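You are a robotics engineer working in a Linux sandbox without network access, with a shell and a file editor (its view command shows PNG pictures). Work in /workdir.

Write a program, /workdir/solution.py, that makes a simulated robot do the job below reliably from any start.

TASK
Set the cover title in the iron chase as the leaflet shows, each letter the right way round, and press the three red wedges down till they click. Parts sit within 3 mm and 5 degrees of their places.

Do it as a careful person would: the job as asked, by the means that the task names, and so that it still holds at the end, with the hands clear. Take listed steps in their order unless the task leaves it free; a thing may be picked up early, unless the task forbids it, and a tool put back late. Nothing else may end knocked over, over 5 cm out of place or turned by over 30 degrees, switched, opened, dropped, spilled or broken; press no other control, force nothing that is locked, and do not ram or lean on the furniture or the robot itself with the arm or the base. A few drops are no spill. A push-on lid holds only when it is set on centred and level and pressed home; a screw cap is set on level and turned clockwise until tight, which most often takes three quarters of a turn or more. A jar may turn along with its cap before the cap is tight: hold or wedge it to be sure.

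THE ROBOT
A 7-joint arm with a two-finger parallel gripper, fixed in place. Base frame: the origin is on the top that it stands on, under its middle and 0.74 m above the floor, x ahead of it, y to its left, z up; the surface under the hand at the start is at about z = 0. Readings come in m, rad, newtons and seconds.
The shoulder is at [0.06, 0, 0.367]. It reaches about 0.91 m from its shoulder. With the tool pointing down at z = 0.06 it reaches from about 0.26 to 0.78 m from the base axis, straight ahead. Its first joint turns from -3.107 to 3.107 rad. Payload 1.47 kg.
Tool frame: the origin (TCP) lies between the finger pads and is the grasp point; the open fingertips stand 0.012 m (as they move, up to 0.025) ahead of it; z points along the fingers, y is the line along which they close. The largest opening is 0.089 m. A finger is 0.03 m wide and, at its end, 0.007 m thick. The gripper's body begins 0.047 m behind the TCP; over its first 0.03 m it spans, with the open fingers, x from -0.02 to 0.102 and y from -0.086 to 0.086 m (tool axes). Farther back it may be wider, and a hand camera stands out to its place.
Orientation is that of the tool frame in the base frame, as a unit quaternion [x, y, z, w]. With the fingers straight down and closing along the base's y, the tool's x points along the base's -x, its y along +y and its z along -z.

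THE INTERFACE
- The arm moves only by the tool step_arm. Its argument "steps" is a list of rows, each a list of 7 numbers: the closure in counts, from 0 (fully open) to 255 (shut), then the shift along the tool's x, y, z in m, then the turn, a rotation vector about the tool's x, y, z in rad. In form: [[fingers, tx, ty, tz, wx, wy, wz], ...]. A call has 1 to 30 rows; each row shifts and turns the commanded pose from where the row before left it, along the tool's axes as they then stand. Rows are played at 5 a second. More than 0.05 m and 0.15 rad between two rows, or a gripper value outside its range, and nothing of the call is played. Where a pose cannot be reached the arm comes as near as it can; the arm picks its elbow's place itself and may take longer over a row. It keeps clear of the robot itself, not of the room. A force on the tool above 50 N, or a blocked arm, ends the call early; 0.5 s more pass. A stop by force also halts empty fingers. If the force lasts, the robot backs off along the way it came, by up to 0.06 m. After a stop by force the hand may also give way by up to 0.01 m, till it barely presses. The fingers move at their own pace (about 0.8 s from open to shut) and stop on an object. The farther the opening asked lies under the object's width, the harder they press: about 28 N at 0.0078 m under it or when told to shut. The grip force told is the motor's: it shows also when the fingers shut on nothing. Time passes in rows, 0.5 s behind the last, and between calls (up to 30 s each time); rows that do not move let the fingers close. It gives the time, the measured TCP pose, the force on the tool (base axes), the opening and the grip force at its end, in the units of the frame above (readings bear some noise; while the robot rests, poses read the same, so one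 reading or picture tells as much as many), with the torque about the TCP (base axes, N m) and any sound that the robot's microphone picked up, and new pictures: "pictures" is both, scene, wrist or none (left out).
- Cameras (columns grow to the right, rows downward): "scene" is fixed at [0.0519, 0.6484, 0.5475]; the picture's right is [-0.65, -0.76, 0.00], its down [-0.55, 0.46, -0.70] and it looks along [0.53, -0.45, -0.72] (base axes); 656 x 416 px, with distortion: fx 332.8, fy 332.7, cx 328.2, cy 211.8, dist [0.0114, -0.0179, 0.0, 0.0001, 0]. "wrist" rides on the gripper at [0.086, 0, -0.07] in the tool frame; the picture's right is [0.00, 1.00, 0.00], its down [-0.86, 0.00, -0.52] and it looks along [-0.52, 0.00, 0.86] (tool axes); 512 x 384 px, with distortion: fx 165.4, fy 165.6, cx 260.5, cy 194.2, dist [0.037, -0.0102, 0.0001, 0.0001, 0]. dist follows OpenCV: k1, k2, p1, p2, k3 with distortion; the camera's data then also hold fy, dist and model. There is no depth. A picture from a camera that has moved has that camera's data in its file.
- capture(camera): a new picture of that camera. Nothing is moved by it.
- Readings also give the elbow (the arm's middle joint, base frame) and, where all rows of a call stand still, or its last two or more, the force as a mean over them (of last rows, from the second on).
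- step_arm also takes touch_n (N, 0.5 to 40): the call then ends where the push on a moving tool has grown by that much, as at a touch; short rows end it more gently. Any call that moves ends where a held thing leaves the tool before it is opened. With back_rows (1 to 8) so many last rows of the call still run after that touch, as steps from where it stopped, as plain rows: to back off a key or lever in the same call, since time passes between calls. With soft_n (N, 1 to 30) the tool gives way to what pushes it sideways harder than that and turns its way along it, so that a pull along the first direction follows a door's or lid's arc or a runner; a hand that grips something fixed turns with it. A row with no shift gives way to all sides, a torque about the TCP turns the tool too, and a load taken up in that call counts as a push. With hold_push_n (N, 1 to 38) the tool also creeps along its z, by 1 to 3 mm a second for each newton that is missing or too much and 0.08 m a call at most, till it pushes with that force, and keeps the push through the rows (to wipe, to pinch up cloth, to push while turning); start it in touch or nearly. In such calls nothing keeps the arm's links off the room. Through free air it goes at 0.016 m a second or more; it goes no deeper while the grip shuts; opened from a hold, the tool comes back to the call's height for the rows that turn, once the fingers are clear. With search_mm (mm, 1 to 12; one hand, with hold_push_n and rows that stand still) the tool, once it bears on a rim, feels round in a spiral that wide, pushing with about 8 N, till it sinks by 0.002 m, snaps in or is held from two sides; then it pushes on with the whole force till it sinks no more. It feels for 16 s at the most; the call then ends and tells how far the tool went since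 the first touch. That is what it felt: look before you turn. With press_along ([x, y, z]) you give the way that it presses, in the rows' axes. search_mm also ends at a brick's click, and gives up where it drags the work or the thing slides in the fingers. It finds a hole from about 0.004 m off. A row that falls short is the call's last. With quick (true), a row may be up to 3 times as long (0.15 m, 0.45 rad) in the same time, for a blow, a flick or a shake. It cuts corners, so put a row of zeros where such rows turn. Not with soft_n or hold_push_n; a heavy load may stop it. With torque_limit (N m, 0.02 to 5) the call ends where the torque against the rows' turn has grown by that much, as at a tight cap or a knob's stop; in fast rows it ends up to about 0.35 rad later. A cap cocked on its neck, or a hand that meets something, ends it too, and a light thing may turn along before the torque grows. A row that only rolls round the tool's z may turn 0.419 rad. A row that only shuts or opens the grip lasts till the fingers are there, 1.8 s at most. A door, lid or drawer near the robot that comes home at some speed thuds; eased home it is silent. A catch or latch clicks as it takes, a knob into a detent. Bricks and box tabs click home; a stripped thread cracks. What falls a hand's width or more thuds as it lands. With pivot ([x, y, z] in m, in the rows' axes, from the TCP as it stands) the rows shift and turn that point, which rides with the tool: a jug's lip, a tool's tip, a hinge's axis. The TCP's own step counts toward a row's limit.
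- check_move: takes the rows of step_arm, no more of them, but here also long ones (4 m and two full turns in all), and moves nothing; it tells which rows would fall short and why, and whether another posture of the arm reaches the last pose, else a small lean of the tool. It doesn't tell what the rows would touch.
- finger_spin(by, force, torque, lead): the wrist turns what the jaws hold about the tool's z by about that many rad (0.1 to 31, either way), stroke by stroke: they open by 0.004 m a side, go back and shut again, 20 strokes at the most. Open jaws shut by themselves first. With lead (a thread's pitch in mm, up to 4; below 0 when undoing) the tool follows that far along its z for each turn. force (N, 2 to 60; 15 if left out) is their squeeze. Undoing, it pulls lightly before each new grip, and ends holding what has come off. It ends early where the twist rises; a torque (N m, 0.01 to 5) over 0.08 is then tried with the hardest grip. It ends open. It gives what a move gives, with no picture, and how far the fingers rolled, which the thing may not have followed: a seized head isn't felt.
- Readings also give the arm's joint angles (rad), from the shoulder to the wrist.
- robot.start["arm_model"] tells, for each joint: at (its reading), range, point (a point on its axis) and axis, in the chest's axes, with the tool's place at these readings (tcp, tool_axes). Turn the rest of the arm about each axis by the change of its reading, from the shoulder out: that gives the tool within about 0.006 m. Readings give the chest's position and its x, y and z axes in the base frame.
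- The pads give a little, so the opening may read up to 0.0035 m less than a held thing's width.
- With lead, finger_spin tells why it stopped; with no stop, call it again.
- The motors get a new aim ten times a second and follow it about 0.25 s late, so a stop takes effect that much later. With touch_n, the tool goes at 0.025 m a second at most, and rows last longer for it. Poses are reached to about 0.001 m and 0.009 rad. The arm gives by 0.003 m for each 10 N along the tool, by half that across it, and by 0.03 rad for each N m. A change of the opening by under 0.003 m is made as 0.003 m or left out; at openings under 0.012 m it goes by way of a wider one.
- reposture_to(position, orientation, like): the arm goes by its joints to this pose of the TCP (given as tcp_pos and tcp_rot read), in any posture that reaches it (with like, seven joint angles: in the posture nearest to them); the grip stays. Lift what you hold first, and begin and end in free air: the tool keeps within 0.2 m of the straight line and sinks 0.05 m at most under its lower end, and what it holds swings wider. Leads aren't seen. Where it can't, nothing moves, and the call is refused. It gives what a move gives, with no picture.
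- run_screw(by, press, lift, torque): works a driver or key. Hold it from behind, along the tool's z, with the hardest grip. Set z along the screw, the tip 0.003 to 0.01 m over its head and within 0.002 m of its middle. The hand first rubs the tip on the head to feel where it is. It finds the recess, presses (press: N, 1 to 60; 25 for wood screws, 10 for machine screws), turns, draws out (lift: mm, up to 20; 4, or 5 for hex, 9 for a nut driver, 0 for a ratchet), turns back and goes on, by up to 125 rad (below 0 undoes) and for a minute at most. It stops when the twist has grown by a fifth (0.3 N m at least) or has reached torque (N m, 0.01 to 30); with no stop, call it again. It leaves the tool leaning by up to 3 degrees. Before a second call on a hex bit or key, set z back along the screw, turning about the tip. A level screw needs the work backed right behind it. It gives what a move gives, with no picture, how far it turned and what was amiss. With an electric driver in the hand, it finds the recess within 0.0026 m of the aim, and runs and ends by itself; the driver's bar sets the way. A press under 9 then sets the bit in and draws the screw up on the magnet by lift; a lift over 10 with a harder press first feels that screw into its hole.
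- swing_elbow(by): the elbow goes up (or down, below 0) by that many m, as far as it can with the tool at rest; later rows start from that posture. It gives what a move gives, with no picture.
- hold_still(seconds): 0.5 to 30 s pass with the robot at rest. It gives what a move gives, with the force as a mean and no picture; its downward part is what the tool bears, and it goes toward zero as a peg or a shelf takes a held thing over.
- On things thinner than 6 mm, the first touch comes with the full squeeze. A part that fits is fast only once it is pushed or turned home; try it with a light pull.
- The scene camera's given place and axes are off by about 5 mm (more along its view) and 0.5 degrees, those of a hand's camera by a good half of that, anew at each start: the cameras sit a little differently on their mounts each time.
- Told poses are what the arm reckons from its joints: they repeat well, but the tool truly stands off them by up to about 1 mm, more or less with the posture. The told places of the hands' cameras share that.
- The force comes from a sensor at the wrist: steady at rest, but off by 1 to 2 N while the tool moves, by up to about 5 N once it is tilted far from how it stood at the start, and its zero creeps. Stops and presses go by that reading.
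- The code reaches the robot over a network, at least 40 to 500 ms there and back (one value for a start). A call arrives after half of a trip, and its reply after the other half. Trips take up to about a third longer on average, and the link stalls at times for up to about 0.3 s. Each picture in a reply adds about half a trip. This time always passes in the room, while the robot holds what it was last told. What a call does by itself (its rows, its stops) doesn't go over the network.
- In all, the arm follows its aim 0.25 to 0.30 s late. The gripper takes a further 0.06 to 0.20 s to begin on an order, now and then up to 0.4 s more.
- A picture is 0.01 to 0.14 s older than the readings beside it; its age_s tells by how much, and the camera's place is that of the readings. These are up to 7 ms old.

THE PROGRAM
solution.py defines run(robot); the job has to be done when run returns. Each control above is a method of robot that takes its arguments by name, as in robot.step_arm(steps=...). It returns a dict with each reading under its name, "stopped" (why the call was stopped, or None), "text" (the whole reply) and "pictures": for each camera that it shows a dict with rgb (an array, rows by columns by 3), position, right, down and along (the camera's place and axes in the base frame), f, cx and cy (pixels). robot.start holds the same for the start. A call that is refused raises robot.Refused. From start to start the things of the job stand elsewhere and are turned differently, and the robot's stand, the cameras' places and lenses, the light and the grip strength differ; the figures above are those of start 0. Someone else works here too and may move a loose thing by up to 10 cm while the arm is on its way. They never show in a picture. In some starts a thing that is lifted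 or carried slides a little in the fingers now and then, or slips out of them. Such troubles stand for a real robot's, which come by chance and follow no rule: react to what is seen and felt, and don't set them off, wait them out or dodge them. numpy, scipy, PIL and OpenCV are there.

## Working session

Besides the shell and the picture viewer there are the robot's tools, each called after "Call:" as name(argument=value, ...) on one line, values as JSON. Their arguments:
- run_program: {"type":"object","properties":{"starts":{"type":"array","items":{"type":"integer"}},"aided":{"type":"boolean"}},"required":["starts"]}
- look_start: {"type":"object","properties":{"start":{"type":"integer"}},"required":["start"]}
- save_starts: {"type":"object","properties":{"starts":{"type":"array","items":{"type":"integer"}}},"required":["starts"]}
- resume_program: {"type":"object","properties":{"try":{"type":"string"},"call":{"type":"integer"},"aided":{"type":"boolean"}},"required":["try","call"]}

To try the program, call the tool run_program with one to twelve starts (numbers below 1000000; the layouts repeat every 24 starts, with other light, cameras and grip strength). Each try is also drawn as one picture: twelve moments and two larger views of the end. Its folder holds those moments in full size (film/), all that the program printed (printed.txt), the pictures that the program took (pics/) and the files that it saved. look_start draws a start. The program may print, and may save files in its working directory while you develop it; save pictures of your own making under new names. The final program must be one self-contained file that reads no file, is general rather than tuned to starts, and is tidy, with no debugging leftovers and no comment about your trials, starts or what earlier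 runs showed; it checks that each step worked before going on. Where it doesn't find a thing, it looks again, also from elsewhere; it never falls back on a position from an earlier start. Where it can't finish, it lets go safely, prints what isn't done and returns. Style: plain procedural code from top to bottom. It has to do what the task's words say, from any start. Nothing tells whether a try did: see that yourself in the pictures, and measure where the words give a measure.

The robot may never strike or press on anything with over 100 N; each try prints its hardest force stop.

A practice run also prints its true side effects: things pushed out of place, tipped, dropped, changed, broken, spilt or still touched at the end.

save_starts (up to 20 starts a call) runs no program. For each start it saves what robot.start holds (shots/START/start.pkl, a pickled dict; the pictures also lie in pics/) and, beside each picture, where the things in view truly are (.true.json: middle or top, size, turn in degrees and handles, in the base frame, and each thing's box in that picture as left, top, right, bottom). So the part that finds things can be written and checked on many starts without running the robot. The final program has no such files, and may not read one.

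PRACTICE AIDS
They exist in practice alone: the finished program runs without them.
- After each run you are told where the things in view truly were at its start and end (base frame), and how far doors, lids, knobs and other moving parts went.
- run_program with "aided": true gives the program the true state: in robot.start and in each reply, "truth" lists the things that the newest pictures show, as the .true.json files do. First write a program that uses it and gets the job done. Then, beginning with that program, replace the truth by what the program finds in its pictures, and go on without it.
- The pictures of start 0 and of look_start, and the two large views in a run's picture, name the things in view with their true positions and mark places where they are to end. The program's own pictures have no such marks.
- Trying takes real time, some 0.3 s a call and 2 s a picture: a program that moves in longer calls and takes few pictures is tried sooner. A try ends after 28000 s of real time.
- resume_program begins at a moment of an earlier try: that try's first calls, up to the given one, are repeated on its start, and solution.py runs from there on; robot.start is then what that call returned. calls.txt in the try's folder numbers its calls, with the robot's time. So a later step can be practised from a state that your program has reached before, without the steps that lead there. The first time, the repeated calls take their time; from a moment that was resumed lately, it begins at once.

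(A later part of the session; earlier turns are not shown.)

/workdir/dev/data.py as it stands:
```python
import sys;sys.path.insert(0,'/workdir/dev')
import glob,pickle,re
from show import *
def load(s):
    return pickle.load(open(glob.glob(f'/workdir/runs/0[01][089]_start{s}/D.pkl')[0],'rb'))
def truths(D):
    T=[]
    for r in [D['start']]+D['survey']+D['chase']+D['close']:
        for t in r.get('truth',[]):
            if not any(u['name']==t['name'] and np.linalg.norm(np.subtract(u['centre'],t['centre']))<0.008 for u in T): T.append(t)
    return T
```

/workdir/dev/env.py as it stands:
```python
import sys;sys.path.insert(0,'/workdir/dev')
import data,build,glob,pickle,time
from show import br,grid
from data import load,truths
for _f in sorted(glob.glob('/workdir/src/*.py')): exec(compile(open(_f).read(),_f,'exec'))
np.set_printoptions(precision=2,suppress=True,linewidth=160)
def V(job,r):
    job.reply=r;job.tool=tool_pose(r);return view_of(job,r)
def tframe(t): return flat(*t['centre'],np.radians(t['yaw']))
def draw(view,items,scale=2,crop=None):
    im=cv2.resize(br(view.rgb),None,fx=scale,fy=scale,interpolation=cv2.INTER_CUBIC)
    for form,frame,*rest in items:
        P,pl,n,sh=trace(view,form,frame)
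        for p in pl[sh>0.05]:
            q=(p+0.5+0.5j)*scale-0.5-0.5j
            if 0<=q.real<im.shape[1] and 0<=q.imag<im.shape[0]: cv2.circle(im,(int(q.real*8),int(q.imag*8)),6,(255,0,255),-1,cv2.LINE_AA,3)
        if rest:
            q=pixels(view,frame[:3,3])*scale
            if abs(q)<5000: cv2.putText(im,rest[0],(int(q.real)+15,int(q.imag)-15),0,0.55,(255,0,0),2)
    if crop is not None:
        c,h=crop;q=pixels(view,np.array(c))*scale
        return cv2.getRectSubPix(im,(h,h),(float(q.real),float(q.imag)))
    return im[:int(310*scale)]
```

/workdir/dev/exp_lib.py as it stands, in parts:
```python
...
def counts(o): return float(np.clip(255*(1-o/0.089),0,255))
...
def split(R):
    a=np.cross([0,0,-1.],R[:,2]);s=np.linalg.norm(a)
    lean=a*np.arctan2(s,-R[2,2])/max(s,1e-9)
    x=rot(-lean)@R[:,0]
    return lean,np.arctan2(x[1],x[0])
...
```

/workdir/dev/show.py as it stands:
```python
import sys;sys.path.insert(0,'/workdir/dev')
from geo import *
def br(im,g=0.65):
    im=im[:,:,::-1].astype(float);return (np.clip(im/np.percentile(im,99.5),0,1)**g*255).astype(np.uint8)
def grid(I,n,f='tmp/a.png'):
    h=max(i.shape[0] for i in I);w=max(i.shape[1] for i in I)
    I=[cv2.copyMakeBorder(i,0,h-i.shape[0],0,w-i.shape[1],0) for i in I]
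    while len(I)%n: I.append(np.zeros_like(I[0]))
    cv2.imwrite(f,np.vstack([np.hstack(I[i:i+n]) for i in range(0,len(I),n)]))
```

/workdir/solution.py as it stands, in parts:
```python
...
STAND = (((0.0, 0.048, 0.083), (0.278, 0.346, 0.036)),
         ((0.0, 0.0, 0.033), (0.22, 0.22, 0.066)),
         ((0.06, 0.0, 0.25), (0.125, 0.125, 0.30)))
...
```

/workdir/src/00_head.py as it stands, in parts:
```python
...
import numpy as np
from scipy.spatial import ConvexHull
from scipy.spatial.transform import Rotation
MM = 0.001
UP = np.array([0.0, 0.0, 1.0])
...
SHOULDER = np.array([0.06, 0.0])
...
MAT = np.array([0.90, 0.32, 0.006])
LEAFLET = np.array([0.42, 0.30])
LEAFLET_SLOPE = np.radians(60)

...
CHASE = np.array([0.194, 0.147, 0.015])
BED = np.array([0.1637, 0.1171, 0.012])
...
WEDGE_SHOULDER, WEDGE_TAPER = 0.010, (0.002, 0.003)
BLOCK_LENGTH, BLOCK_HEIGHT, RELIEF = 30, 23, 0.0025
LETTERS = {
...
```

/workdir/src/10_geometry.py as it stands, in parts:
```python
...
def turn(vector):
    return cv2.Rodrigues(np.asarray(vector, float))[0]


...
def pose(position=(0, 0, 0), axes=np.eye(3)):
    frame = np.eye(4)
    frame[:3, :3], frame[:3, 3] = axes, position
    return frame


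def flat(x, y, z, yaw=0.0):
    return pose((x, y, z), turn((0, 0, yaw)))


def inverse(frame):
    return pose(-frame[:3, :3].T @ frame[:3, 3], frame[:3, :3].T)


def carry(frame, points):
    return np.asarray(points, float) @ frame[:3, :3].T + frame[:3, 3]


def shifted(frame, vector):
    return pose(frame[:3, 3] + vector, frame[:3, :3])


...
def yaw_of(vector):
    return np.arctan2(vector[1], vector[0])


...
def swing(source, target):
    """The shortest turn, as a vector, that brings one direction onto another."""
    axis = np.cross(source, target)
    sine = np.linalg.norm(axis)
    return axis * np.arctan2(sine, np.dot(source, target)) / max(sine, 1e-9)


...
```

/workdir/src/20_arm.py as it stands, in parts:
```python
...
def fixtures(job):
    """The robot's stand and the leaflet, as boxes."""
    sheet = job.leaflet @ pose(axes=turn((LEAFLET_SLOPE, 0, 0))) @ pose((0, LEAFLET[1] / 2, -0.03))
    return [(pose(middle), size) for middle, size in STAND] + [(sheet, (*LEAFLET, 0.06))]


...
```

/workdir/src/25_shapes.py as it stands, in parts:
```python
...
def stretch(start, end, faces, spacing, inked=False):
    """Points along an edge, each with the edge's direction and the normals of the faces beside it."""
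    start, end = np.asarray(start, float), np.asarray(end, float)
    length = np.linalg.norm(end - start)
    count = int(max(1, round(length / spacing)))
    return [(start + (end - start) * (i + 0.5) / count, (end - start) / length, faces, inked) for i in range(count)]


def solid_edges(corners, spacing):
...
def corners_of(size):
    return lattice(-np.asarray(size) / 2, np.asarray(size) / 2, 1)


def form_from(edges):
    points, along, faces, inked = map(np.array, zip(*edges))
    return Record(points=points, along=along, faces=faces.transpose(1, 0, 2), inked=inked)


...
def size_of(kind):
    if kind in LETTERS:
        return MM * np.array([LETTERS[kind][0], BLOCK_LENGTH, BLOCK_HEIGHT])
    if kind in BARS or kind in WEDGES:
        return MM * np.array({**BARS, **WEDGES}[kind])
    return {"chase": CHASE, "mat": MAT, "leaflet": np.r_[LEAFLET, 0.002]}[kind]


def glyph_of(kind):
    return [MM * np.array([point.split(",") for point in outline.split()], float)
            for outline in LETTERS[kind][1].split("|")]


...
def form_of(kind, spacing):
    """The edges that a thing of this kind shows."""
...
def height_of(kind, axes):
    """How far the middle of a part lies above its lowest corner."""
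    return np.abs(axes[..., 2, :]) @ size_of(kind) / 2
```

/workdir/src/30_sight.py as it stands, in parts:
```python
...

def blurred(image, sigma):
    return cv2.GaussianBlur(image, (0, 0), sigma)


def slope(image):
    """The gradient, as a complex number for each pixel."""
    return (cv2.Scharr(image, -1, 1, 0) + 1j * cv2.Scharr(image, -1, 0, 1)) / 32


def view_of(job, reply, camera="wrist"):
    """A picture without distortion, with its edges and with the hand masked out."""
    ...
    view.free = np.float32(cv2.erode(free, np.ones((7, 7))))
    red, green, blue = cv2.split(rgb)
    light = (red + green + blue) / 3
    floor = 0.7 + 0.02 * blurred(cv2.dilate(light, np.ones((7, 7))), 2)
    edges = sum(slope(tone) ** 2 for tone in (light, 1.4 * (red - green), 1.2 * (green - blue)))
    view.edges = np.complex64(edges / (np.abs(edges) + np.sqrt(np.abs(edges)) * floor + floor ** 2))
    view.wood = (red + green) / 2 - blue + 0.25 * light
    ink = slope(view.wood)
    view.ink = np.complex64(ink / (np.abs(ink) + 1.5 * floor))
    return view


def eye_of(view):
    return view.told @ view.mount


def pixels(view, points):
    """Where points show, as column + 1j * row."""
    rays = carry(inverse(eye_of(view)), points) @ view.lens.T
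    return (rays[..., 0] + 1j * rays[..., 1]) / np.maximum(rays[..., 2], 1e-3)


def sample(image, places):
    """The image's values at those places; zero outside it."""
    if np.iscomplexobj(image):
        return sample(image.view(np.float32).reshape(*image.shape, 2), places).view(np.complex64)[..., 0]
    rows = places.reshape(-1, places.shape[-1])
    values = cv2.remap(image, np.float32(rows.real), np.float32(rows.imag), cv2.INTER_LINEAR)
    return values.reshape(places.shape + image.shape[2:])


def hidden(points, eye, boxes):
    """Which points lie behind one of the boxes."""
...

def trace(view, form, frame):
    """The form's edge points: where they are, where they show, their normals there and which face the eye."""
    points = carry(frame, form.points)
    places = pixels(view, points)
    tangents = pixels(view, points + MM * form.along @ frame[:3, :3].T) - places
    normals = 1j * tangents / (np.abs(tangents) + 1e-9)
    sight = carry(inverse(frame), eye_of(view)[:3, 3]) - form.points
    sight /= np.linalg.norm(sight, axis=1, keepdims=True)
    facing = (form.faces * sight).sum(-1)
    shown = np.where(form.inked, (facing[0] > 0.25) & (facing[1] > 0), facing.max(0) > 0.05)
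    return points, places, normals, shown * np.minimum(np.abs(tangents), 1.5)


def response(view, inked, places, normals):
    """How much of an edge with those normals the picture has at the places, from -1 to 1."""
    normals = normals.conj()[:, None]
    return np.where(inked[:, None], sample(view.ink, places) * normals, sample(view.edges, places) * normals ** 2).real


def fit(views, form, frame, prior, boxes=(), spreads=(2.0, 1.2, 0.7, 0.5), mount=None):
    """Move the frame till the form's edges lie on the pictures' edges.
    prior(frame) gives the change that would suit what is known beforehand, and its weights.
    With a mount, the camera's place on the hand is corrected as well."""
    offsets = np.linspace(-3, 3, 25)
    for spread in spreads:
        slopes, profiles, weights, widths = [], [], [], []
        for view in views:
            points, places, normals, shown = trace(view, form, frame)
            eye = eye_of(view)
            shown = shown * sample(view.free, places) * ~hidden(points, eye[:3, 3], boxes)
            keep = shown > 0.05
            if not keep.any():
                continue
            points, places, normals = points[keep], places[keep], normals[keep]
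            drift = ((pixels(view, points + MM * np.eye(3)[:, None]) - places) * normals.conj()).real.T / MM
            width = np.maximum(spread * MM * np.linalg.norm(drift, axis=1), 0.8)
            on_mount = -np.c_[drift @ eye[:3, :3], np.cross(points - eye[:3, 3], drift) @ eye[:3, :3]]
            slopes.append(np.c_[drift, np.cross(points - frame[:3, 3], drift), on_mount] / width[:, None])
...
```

View /workdir/tmp/a.png

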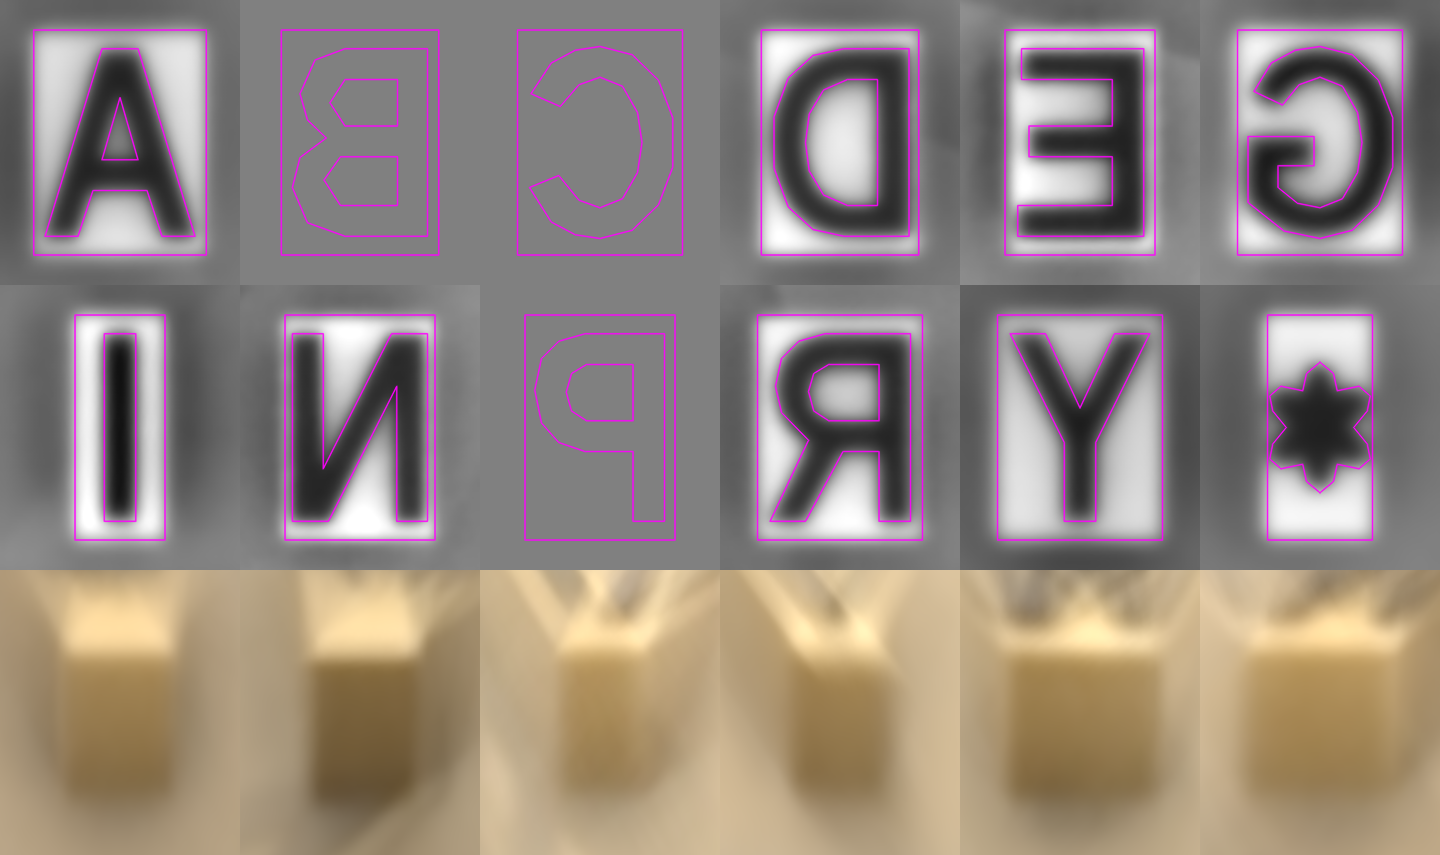

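```bash
cd /workdir && sed -i 's/RELIEF = 30, 23, 0.0025/RELIEF = 30, 23, 0.003/' src/00_head.py && python - <<'E'
s=open('src/30_sight.py').read()
s=s.replace('''    view.ink = np.complex64(ink / (np.abs(ink) + 1.5 * floor))
''','''    view.ink = np.complex64(ink / (np.abs(ink) + 1.5 * floor))
    view.soft = Record(edges=blurred(view.edges, 1.1), ink=blurred(view.ink, 1.1))
    view.chroma = -np.diff(np.log(blurred(rgb, 0.8) + 5))
''').replace('''def blurred(image, sigma):
    return''','''def blurred(image, sigma):
    if np.iscomplexobj(image):
        return blurred(image.real, sigma) + 1j * blurred(image.imag, sigma)
    return''')
old=s[s.index('def trace('):s.index('def response(')]
new='''def trace(view, form, frames):
    """The form's edge points: where they are, where they show, their normals there and how well they show."""
    axes, middle = frames[..., :3, :3], frames[..., None, :3, 3]
    points = form.points @ axes.swapaxes(-1, -2) + middle
    places = pixels(view, points)
    tangents = pixels(view, points + MM * form.along @ axes.swapaxes(-1, -2)) - places
    normals = np.complex64(1j * tangents / (np.abs(tangents) + 1e-9))
    sight = (eye_of(view)[:3, 3] - points) @ axes
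    first, second = ((faces * sight).sum(-1) / np.linalg.norm(sight, axis=-1) for faces in form.faces)
    shown = np.where(form.inked, (first > 0.25) & (second > 0), np.maximum(first, second) > 0.05)
    return points, places, normals, shown * np.minimum(np.abs(tangents), 1.5) * sample(view.free, places)


'''
s=s.replace(old,new)
s=s.replace("shown = shown * sample(view.free, places) * ~hidden(points, eye[:3, 3], boxes)","shown = shown * ~hidden(points, eye[:3, 3], boxes)")
s=s.replace("(rays[..., 0] + 1j * rays[..., 1]) / np.maximum(rays[..., 2], 1e-3)","np.complex64((rays[..., 0] + 1j * rays[..., 1]) / np.maximum(rays[..., 2], 1e-3))")
s+='''

def search(views, form, frames, reach, step):
    """Slide each frame over the bench; give the frames where they match best, best first, and their scores."""
    ticks = np.arange(-round(reach / step), round(reach / step) + 1) * step
    shifts = np.array(list(product(ticks, ticks, [0])))
    scores = np.zeros((len(frames), len(shifts)))
    for view in views:
        points, _, normals, shown = trace(view, form, frames)
        which, index = np.nonzero(shown > 0.05)
        if len(which):
            to_rays = view.lens @ eye_of(view)[:3, :3].T
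            rays = np.float32(to_rays @ (points[which, index] - eye_of(view)[:3, 3]).T)[..., None] \\
                + np.float32(to_rays @ shifts.T)[:, None]
            places = (rays[0] + 1j * rays[1]) / np.maximum(rays[2], 1e-3)
            match = response(view.soft, form.inked[index], places, normals[which, index]) - 0.2
            scores += csr_matrix((shown[which, index], (which, np.arange(len(which)))),
                                 (len(frames), len(which))) @ match
    order = np.argsort(-scores.max(1))
    return [(scores[i].max(), shifted(frames[i], shifts[scores[i].argmax()])) for i in order]


def support(views, form, frame, boxes=()):
    """How well the pictures bear out the form's edges: the mean match, and how much of them shows."""
    total = seen = 1e-6
    for view in views:
        points, places, normals, shown = trace(view, form, frame)
        shown = shown * ~hidden(points, eye_of(view)[:3, 3], boxes)
        across = places[:, None] + normals[:, None] * np.float32([-0.5, 0, 0.5])
        total += shown @ response(view, form.inked, across, normals).max(1)
        seen += shown.sum()
    return total / seen, seen


@lru_cache(None)
def face_of(kind):
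    """Points on a block's face, and how much bare wood there is at each."""
    size = size_of(kind)
    grid = np.stack(np.meshgrid(*(np.arange(-half + 0.75 * MM, half - 0.5 * MM, 0.5 * MM) for half in size[:2] / 2)), -1)
    wood = np.ones(grid.shape[:2], np.float32)
    cv2.fillPoly(wood, [np.int32((outline - grid[0, 0]) / (0.5 * MM) * 8) for outline in glyph_of(kind)], 0, shift=3)
    points = np.dstack([grid, np.full(wood.shape, size[2] / 2 - RELIEF / 3)])
    return points[::2, ::2].reshape(-1, 3), blurred(wood, 1.2)[::2, ::2].ravel()


def legibility(views, kind, frame):
    """How well the block's face reads as that letter, in the views that show it."""
    points, wood = face_of(kind)
    total, weight = 0.0, 0.02
    for view in views:
        sight = eye_of(view)[:3, 3] - frame[:3, 3]
        facing = sight @ frame[:3, 2] / np.linalg.norm(sight)
        places = pixels(view, carry(frame, points))
        if facing > 0.35 and sample(view.free, places).mean() > 0.9:
            share = facing ** 4 * (0.12 / np.linalg.norm(sight)) ** 2
            total += share * cv2.matchTemplate(sample(view.wood, places), wood, cv2.TM_CCOEFF_NORMED).item()
            weight += share
    return total / weight
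'''
s=s.replace('''    rows = places.reshape(-1, places.shape[-1])
    values = cv2.remap(image, np.float32(rows.real), np.float32(rows.imag), cv2.INTER_LINEAR)
''','''    rows = np.complex64(places).reshape(-1, places.shape[-1], 1).view(np.float32)
    values = cv2.remap(image, rows, None, cv2.INTER_LINEAR)
''')
open('src/30_sight.py','w').write(s)
s=open('src/00_head.py').read()
s=s.replace("from scipy.spatial import ConvexHull","from scipy.sparse import csr_matrix\nfrom scipy.spatial import ConvexHull")
open('src/00_head.py','w').write(s)
E
cat > src/35_find.py <<'E'


# ---------------------------------------------------------------- finding the bench

def outline_filter(size, yaw, cell, rim):
    """A filter that weighs the inside of a turned rectangle against a rim round it."""
    half = int((np.linalg.norm(size[:2]) / 2 + rim) / cell) + 1
    ticks = np.arange(-half, half + 1) * cell
    over = (np.abs(np.stack(np.meshgrid(ticks, ticks), -1) @ turn((0, 0, yaw))[:2, :2]) - size[:2] / 2).max(-1)
    inside, around = over < 0, (over > 0.3 * rim) & (over < rim)
    return np.float32(inside / inside.sum() - around / around.sum())


def level_prior(z):
    """For a thing that lies flat with its middle at that height."""
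    return lambda frame: (np.r_[0, 0, z - frame[2, 3], swing(frame[:3, 2], UP)], np.array([1e3, 1e3, 1e10, 1e9, 1e9, 1]))


def find_mat(views):
    """The mat is warmer in colour than the table; its y axis points away from the robot."""
    cell = 0.005
    xs, ys = np.meshgrid(np.arange(-0.5, 1.1, cell), np.arange(-1.0, 1.1, cell))
    grid = np.stack([xs, ys, np.full_like(xs, MAT[2])], -1)
    warming = 0
    for view in views:
        places = pixels(view, grid)
        free = cv2.erode(sample(view.free, places), np.ones((5, 5))) > 0.9
        warming = warming + 4 * slope(blurred(sample(view.chroma.sum(-1), places), 1.0)) * free
    best = (-np.inf, None)
    for yaw in np.radians(np.arange(0, 180, 1.5)):
        score = 0
        for normal, (depth, length) in ((np.exp(1j * yaw), MAT[:2] / 2), (1j * np.exp(1j * yaw), MAT[1::-1] / 2)):
            kernel = np.zeros((201, 201), np.float32)
            for side in (1, -1):
                line = (side * depth + 1j * np.arange(-length, length, cell)) * normal / cell + (100.5 + 100.5j)
                kernel[line.imag.astype(int), line.real.astype(int)] = -side
            step = np.float32(np.clip((warming * normal.conj()).real, -0.4, 0.4))
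            score = score + cv2.filter2D(step, -1, kernel, borderType=cv2.BORDER_CONSTANT)
        if score.max() > best[0]:
            best = (score.max(), flat(xs.flat[score.argmax()], ys.flat[score.argmax()], 0, yaw))
    mat = best[1]
    return mat if mat[:2, 1] @ (mat[:2, 3] - SHOULDER) > 0 else mat @ flat(0, 0, 0, np.pi)


def refit_mat(job, views):
    slab = fit(views, form_of("mat", 0.01), shifted(job.mat, MAT[2] / 2 * UP), level_prior(MAT[2] / 2),
               fixtures(job), spreads=(10, 8, 5, 3, 2, 1))
    job.mat = flat(*slab[:2, 3], 0, yaw_of(slab[:3, 0]))


def find_leaflet(job, views):
    """The leaflet leans back behind the mat; job.leaflet is the middle of its foot."""
    board = pose(axes=turn((LEAFLET_SLOPE, 0, 0))) @ pose((0, LEAFLET[1] / 2, 0))
    frames = np.array([job.mat @ flat(slide, LEAFLET_FOOT, 0, yaw) @ board
                       for slide in (-0.06, -0.03, 0, 0.03, 0.06) for yaw in np.radians(np.arange(-3, 3.1, 1))])
    job.leaflet = search(views, form_of("leaflet", 0.015), frames, 0.018, 0.002)[0][1] @ inverse(board)


# ---------------------------------------------------------------- finding the things on it

def within(frame, size, point):
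    return (np.abs(carry(inverse(frame), point)[..., :2]) < size[:2] / 2).all(-1)


def floor_height(job):
    return job.chase[2, 3] + CHASE[2] / 2 - BED[2]


def ground(job, point):
    """The height of what a part would stand on there."""
    if job.chase is not None and within(job.chase, CHASE, point):
        return floor_height(job) + (0 if within(job.chase, BED, point) else BED[2])
    return MAT[2] if within(job.mat, MAT, point) else 0.0


def resting_prior(job, kind):
    """A part mostly lies flat on the ground; the farther it is seen to be from that, the less this counts."""
    def prior(frame):
        upright = max(np.r_[frame[:3, :3].T, -frame[:3, :3].T], key=lambda axis: axis[2])
        tilt = swing(upright, UP)
        rise = ground(job, frame[:3, 3]) + height_of(kind, frame[:3, :3]) - frame[2, 3]
        level = 4 / (0.015 ** 2 + tilt @ tilt)
        return np.r_[0, 0, rise, tilt], np.array([1e4, 1e4, 4 / (MM ** 2 + rise ** 2), level, level, 10])
    return prior


def resting_poses(job, kind, spot, axes, yaws):
    """Ways for a part to rest at the spot: flat on the ground or, at the mat's edge, across it."""
    flats = [turn((0, 0, yaw)) @ axes for yaw in yaws]
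    options = [(turned, ground(job, spot)) for turned in flats]
    local = carry(inverse(job.mat), spot)
    for side in (0, 1):
        outward = np.sign(local[side]) * job.mat[:3, side]
        beyond = abs(local[side]) - MAT[side] / 2
        for turned in flats:
            extent = np.abs(outward @ turned) @ size_of(kind) / 2
            if -0.012 < beyond < extent + 0.012:
                tilt = min(0.4, MAT[2] / (extent + np.clip(beyond, 0.3 * extent, extent)))
                options += [(turn(tilt * np.cross(UP, outward)) @ turned, 0.0), (turned, MAT[2] - ground(job, spot))]
    return np.array([pose((*spot[:2], base + height_of(kind, turned)), turned) for turned, base in options])


def sharpness(view, point):
    """Pixels for each square millimetre of the bench at that point."""
    middle, ahead, aside = pixels(view, point + MM * np.array([(0, 0, 0), (1, 0, 0), (0, 1, 0)]))
    return abs(((ahead - middle) * np.conj(aside - middle)).imag)


def views_on(job, views, point, count):
    """The views that show the point best."""
    ring = point + corners_of((0.03, 0.03, 0.01))
    worth = [sharpness(view, point) * (sample(view.free, pixels(view, ring))
                                       * ~hidden(ring, eye_of(view)[:3, 3], fixtures(job))).mean() ** 2
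             for view in views]
    return [views[i] for i in np.argsort(worth)[::-1][:count] if worth[i] > max(0.06, 0.1 * max(worth))]


def cue_maps(job, views, middle, size):
    """The bench from above: redness and yellowness as against the mat's, and where corners are."""
    xs, ys = np.meshgrid(*(np.arange(-half, half, CELL) for half in np.asarray(size) / 2))
    grid = carry(pose((*middle[:2], 0.02), job.mat[:3, :3]), np.stack([xs, ys, 0 * xs], -1))
    total, weight = np.zeros(xs.shape + (3,), np.float32), np.zeros(xs.shape, np.float32)
    for view in views:
        places, eye = pixels(view, grid), eye_of(view)[:3, 3]
        free = sample(view.free, places) > 0.9
        free[free] = ~hidden(grid[free], eye, fixtures(job))
        edges = sample(view.edges, places) * free
        edges *= np.abs(edges) ** 3
        corners = blurred(np.abs(edges), 3.5) - np.abs(blurred(edges, 3.5))
        share = np.float32(free * (eye[2] - 0.02) ** 2 / np.linalg.norm(grid - eye, axis=-1) ** 4)
        total += share[..., None] * np.dstack([sample(view.chroma, places) - job.tint, corners])
        weight += share
    red, yellow, corners = cv2.split(total / (weight[..., None] + 1))
    return Record(grid=grid, red=red, yellow=yellow, corners=corners, weight=weight)
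E
sed -i 's/^LEAFLET_SLOPE = np.radians(60)/LEAFLET_SLOPE, LEAFLET_FOOT = np.radians(60), 0.18\nCELL = 0.002/' src/00_head.py
cat >> dev/env.py <<'E'
MO=pickle.load(open('/workdir/tmp/mounts.pkl','rb'))
def setup(s,calibrated=True):
    D=load(s);job=Record(mount=MO[s][0].copy() if calibrated else np.eye(4),chase=None,things=[])
    scene=view_of(job,D['start'],'scene');job.mat=D['mat'];job.leaflet=job.mat@pose((0,0.18,0))
    sv=[view_of(job,r) for r in D['survey']]
    return D,job,scene,sv
def tint(job,views):
    P=carry(job.mat,np.array(list(product(np.linspace(-.42,.42,40),np.linspace(-.14,.14,14),[MAT[2]]))))
    return np.median(np.concatenate([sample(v.chroma,pixels(v,P))[sample(v.free,pixels(v,P))>0.9] for v in views]),0)
E
cat > tmp/t1.py <<'E'
import sys;sys.path.insert(0,'dev')
from env import *
I=[]
f=lambda x,lo,hi:cv2.applyColorMap((np.clip((x-lo)/(hi-lo),0,1)*255).astype(np.uint8),cv2.COLORMAP_TURBO)[::-1]
for s in range(24,48):
    D,job,scene,sv=setup(s);t=time.time()
    m0=find_mat([scene]);job.mat=m0;t1=time.time()
    find_leaflet(job,[scene]);l0=job.leaflet
    refit_mat(job,sv);find_leaflet(job,sv);t2=time.time()
    job.tint=tint(job,sv)
    d=inverse(job.mat)@m0;L=inverse(job.mat)@job.leaflet;L0=inverse(job.mat)@l0
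    print(s,d[:2,3]*1e3,np.degrees(yaw_of(d[:3,0])).round(1),'leaf',L0[:2,3]*1e3,L[:2,3]*1e3,np.degrees(yaw_of(L[:3,0])).round(1),'sup',round(support(sv,form_of('mat',0.01),shifted(job.mat,0.003*UP))[0],2),job.tint,round(t1-t,1),round(t2-t1,1))
    if s in(25,29,39,40,41):
        c=cue_maps(job,sv,job.mat[:3,3],(1.14,0.56));I+=[f(c.red,-0.4,0.8),f(c.yellow,-0.5,0.5),f(c.corners,0,0.15)]
grid(I,3)
E
python tmp/t1.py
```

```text
24 [4.89 4.62] 0.5 leaf [  1.23 178.6 ] [  0.02 178.  ] -0.0 sup 0.42 [0.17 0.34] 1.3 0.1
25 [-0.04  1.1 ] -0.8 leaf [  0.34 179.11] [  3.97 177.95] -1.0 sup 0.43 [0.16 0.26] 1.4 0.1
26 [ 9.34 -0.06] 1.2 leaf [ 17.41 186.16] [ 13.92 183.66] 1.0 sup 0.55 [0.16 0.3 ] 1.5 0.1
27 [-2.12 -1.53] -0.1 leaf [ 48.54 192.65] [ 48.38 193.5 ] -2.0 sup 0.51 [0.17 0.29] 1.5 0.1
28 [4.17 0.51] -0.1 leaf [ -1.56 166.52] [  1.99 174.  ] 0.0 sup 0.47 [0.16 0.32] 1.5 0.1
29 [11.67 -2.85] 0.1 leaf [ 23.33 187.17] [ 17.99 184.03] -1.0 sup 0.53 [0.18 0.31] 1.5 0.2
30 [14.05  5.09] -0.3 leaf [-38.87 199.39] [-49.98 183.94] -1.0 sup 0.49 [0.19 0.26] 1.6 0.1
31 [8.37 1.2 ] -0.8 leaf [-19.17 195.62] [-20.21 198.12] -0.0 sup 0.49 [0.14 0.26] 1.6 0.1
32 [ 5.53 -4.03] 0.0 leaf [ 35.5  183.97] [ 36. 176.] 0.0 sup 0.48 [0.15 0.28] 1.6 0.2
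33 [6.71 3.34] 0.5 leaf [ -6.7  187.54] [-19.97 181.82] -1.0 sup 0.46 [0.21 0.33] 1.6 0.2
34 [-2.78  3.74] -0.9 leaf [ 22.17 191.37] [ 24.09 186.09] -1.0 sup 0.47 [0.16 0.35] 1.7 0.2
35 [0.03 9.26] 1.1 leaf [ 10.6  195.48] [ 13.96 182.26] 1.0 sup 0.56 [0.16 0.3 ] 1.5 0.1
36 [-4.92  3.69] -0.6 leaf [ 20.99 181.42] [ 25.98 178.04] -1.0 sup 0.46 [0.14 0.31] 1.6 0.1
37 [-0.71 -5.09] -0.6 leaf [  1.24 188.9 ] [  3.98 177.96] -1.0 sup 0.46 [0.25 0.34] 1.6 0.1
38 [14.18 -3.97] 0.0 leaf [ -1.87 178.03] [  2. 174.] 0.0 sup 0.48 [0.19 0.3 ] 1.5 0.1
39 [ 4.1  -7.54] -0.1 leaf [ 14.44 168.44] [  1.99 174.  ] -0.0 sup 0.53 [0.12 0.29] 1.5 0.1
40 [ 5.54 -0.51] -1.1 leaf [ 11.71 182.31] [ -2.79 174.32] 1.0 sup 0.5 [0.1  0.24] 1.4 0.1
41 [ 3.91 -7.48] -0.6 leaf [-25.75 182.7 ] [-18.78 185.83] 1.0 sup 0.49 [0.12 0.26] 1.4 0.1
42 [ 6.46 -5.77] -0.5 leaf [ 41.08 196.56] [ 38.61 194.07] 0.0 sup 0.46 [0.17 0.3 ] 1.4 0.1
43 [ 0.84 -2.47] -0.4 leaf [ -5.74 183.58] [  3.97 175.97] -1.0 sup 0.4 [0.2  0.32] 1.4 0.1
44 [-14.15  -7.58] -0.1 leaf [ -3.84 170.4 ] [  1.99 174.  ] -0.0 sup 0.5 [0.2  0.34] 1.4 0.1
45 [-0.79 -7.06] -1.2 leaf [-10.19 179.27] [ -7.11 187.03] -0.0 sup 0.46 [0.18 0.28] 1.4 0.1
46 [0.11 5.98] -0.1 leaf [ 24.29 189.95] [ 22.   178.01] 0.0 sup 0.51 [0.15 0.28] 1.4 0.1
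47 [-5.62 -4.38] 0.0 leaf [-31.69 181.61] [-22. 178.] -0.0 sup 0.48 [0.08 0.23] 1.4 0.1
```

View /workdir/tmp/a.png

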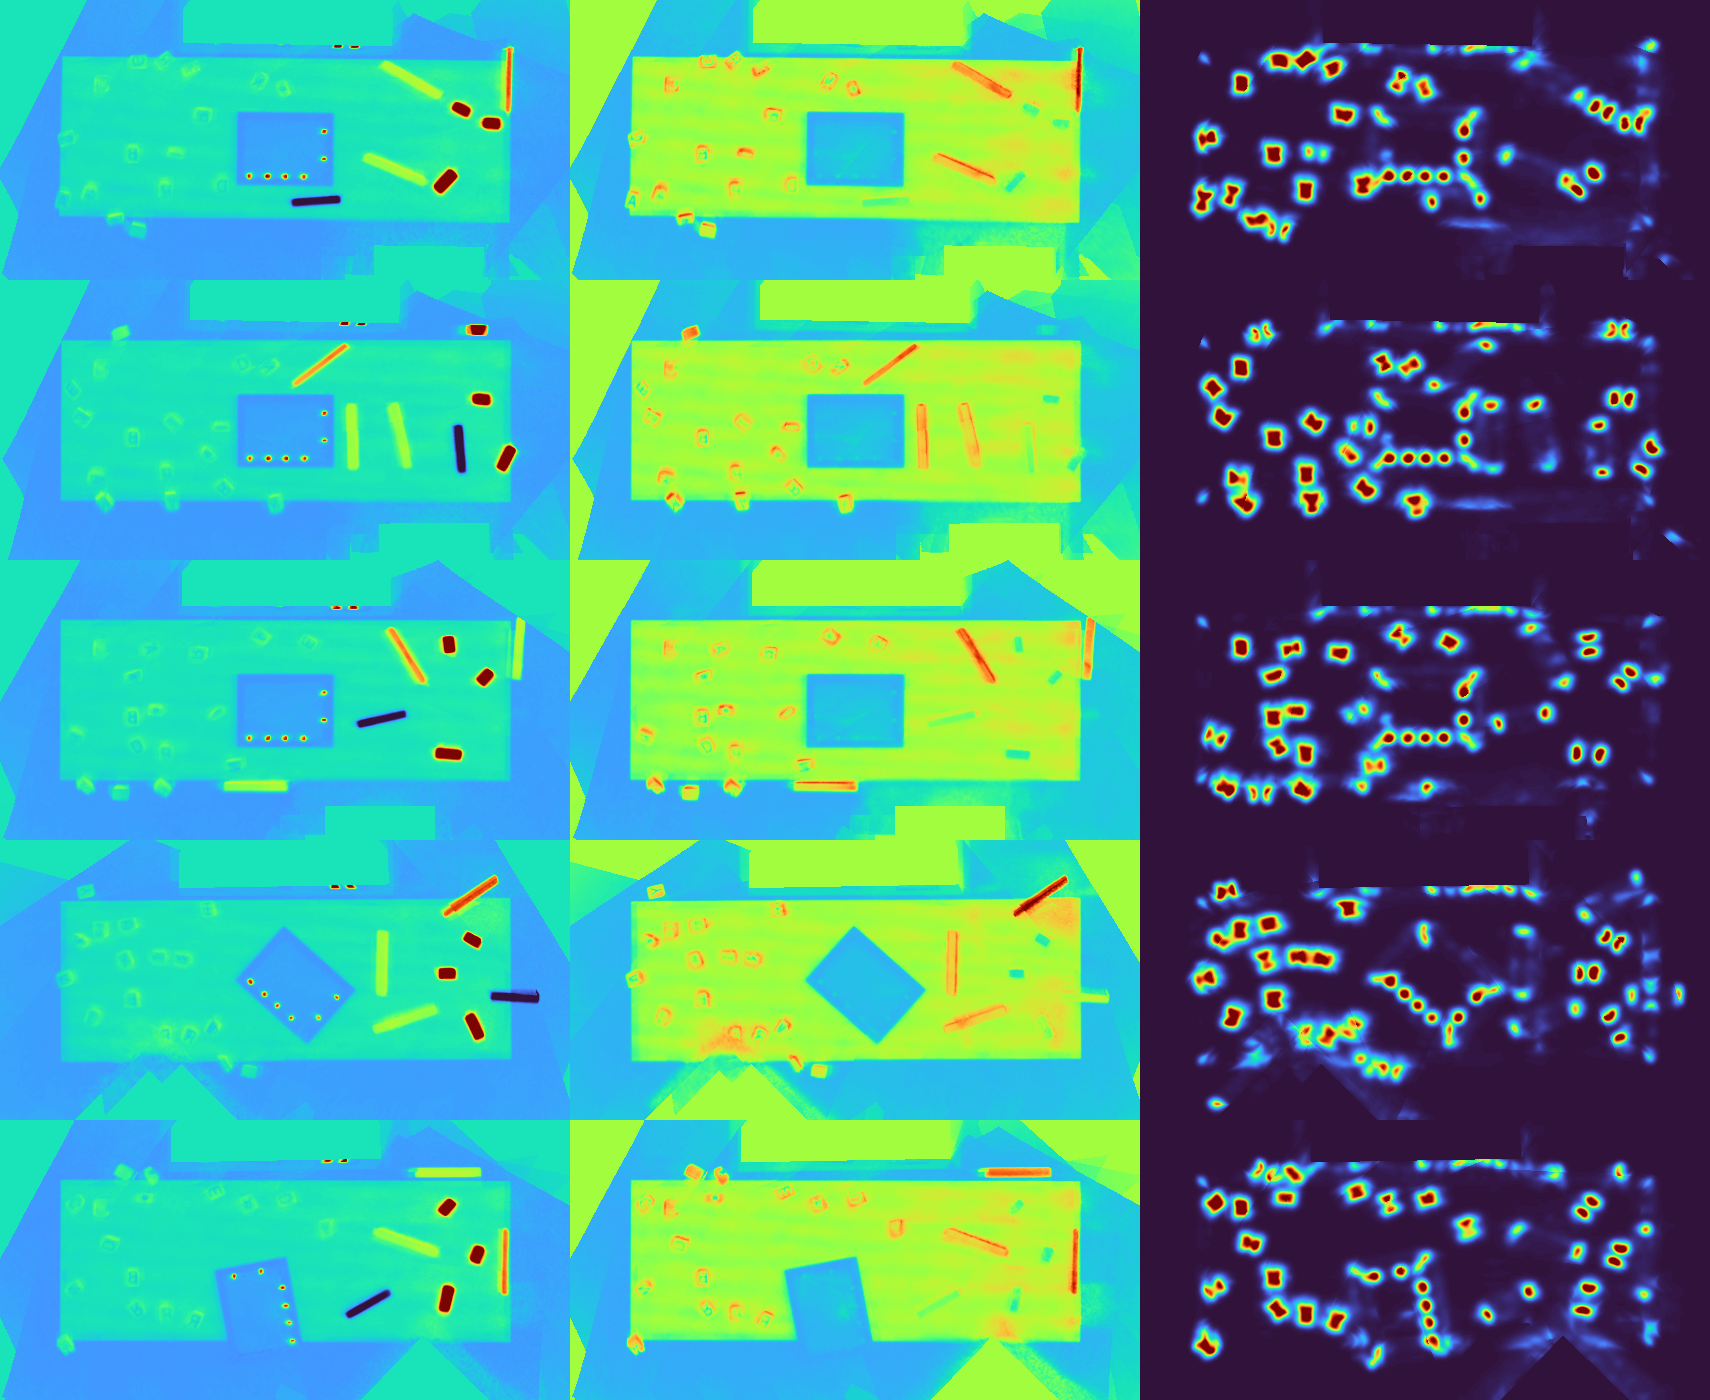

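```bash
cd /workdir && cat > tmp/t2.py <<'E'
import sys;sys.path.insert(0,'dev')
from env import *
I=[]
board = pose(axes=turn((LEAFLET_SLOPE, 0, 0))) @ pose((0, LEAFLET[1] / 2, 0))
for s in (31,41,28):
    D,job,scene,sv=setup(s)
    refit_mat(job,sv);find_leaflet(job,sv)
    F=form_of('leaflet',0.008);fr=job.leaflet@board
    vs=sorted(sv,key=lambda v:-(trace(v,F,fr)[3]>0.05).sum())[:2]
    I+=[draw(v,[(F,fr),(form_of('mat',0.01),shifted(job.mat,0.003*UP))],1.3) for v in [scene]+vs]
grid([i[:400,:666] for i in I],3)
E
python tmp/t2.py
```

```text
(no output)
```

View /workdir/tmp/a.png

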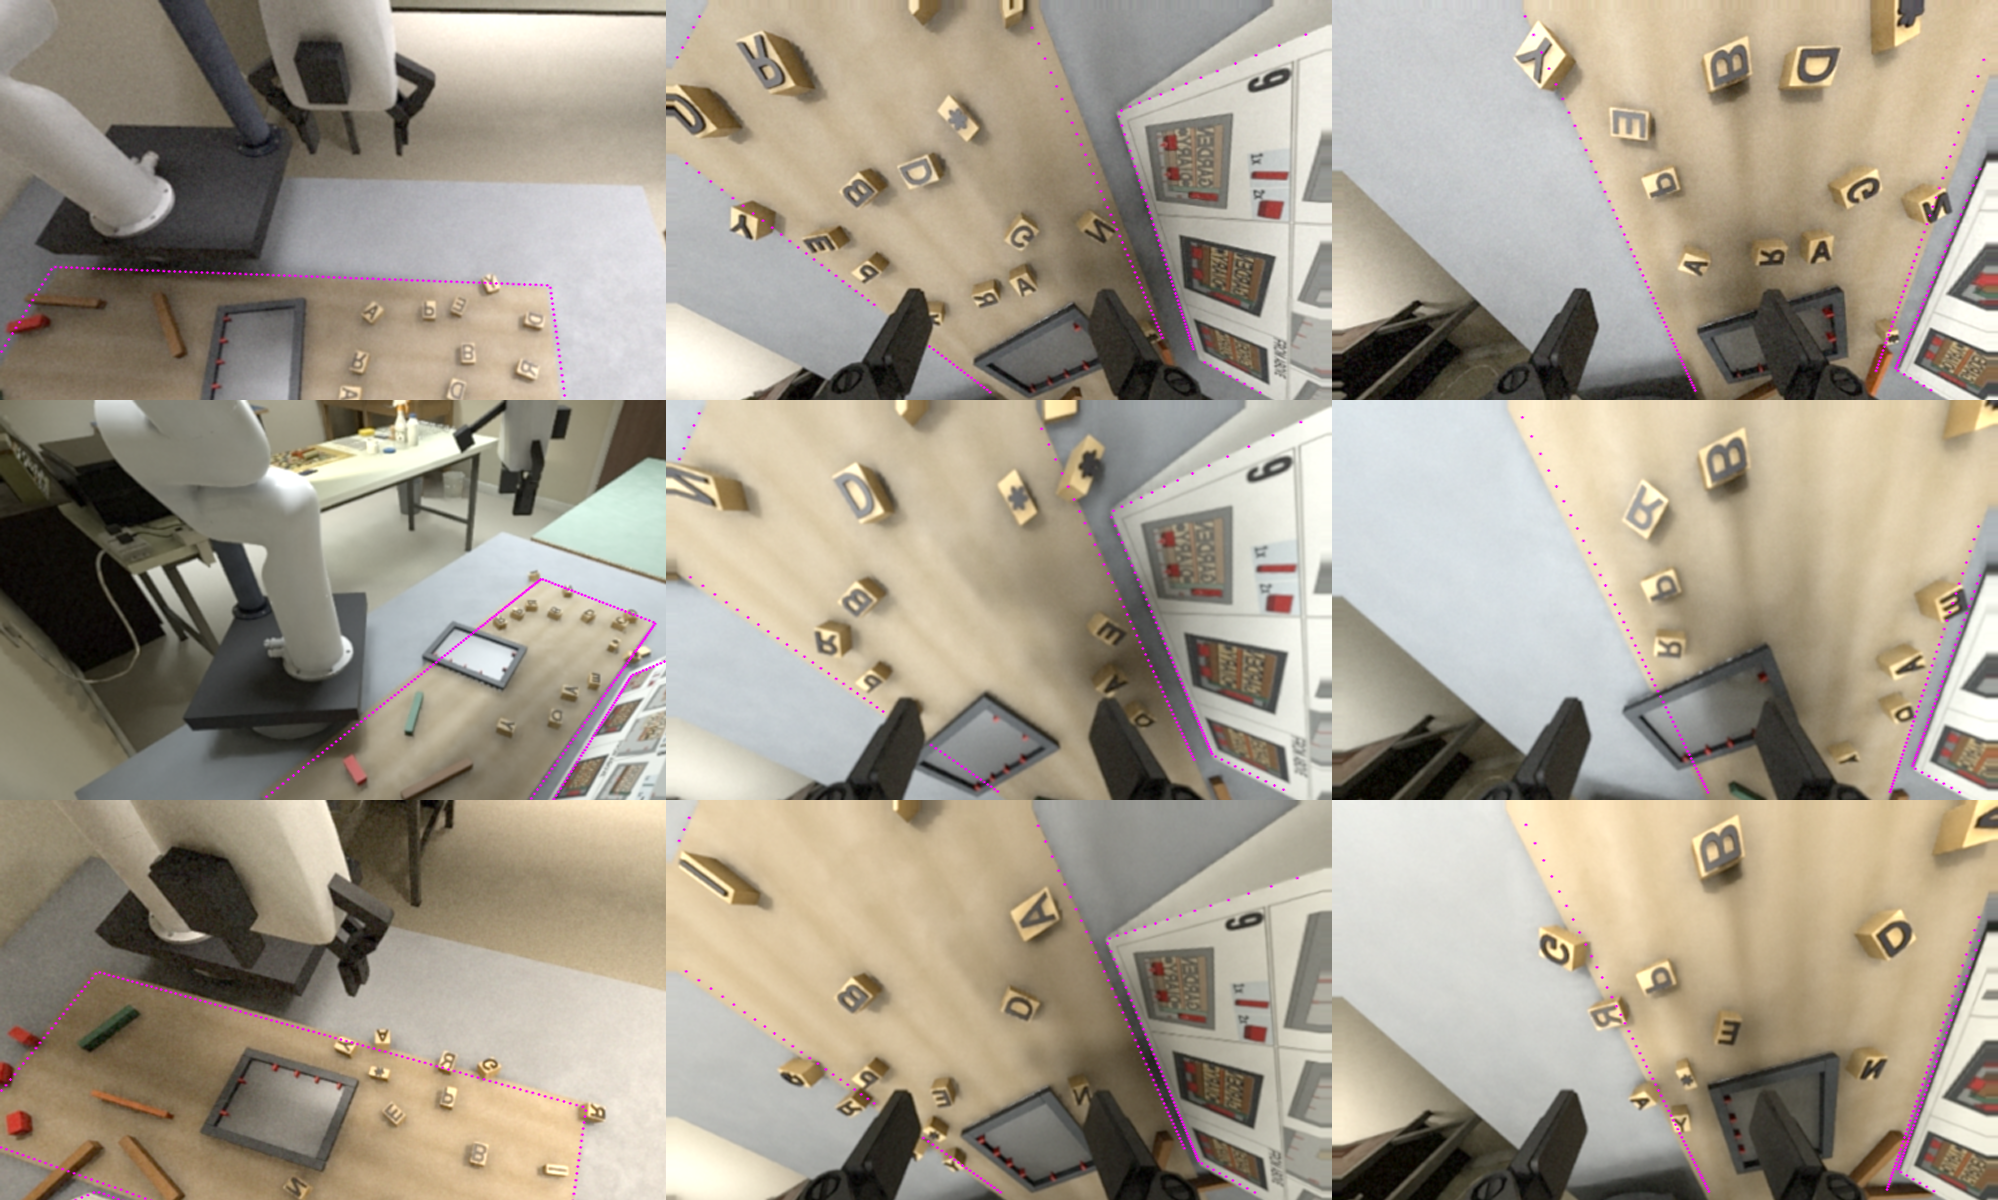

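```bash
cd /workdir && cat > tmp/t3.py <<'E'
import sys;sys.path.insert(0,'dev')
from env import *
I=[]
for s in range(24,48):
    D,job,scene,sv=setup(s)
    refit_mat(job,sv)
    out=[]
    for ax,sg in ((0,1),(0,-1),(1,1),(1,-1)):
        sc=[]
        ds=np.arange(-0.02,0.02,0.0005)
        for d in ds:
            a=np.zeros(3);a[ax]=sg*(MAT[ax]/2+d);a[2]=MAT[2];b=a.copy();a[1-ax]=-MAT[1-ax]/2;b[1-ax]=MAT[1-ax]/2
            sc.append(support(sv,form_from(stretch(a,b,(UP,UP),0.02)),job.mat)[0])
        out.append(ds[np.argmax(sc)]*1e3)
    print(s,round(900+out[0]+out[1]),round(320+out[2]+out[3]),end=' | ')
    I.append(cv2.resize(draw(scene,[(form_from(solid_edges(corners_of(sz),0.01)),pose(m)) for m,sz in STAND[:1]],1.0).copy() if 0 else (lambda im:im)(cv2.resize(br(scene.rgb),None,fx=1,fy=1)),None,fx=1,fy=1))
    for m,sz in STAND[:1]:
        P,pl,n,sh=trace(scene,form_from(solid_edges(corners_of(sz),0.01)),pose(m))
        for p in pl[sh>0.05]: cv2.circle(I[-1],(int(p.real),int(p.imag)),2,(255,0,255),-1)
    I[-1]=cv2.resize(I[-1],None,fx=0.5,fy=0.5,interpolation=cv2.INTER_AREA);cv2.putText(I[-1],str(s),(3,15),0,0.5,(255,255,0),1)
grid(I,6)
E
python tmp/t3.py
```

```text
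24 900 330 | 25 899 328 | 26 899 330 | 27 898 327 | 28 898 329 | 29 900 328 | 30 900 330 | 31 899 328 | 32 900 330 | 33 900 329 | 34 900 328 | 35 898 328 | 36 899 328 | 37 899 328 | 38 899 329 | 39 900 328 | 40 899 328 | 41 899 328 | 42 900 327 | 43 899 328 | 44 899 329 | 45 900 329 | 46 900 328 | 47 900 328 | 
```

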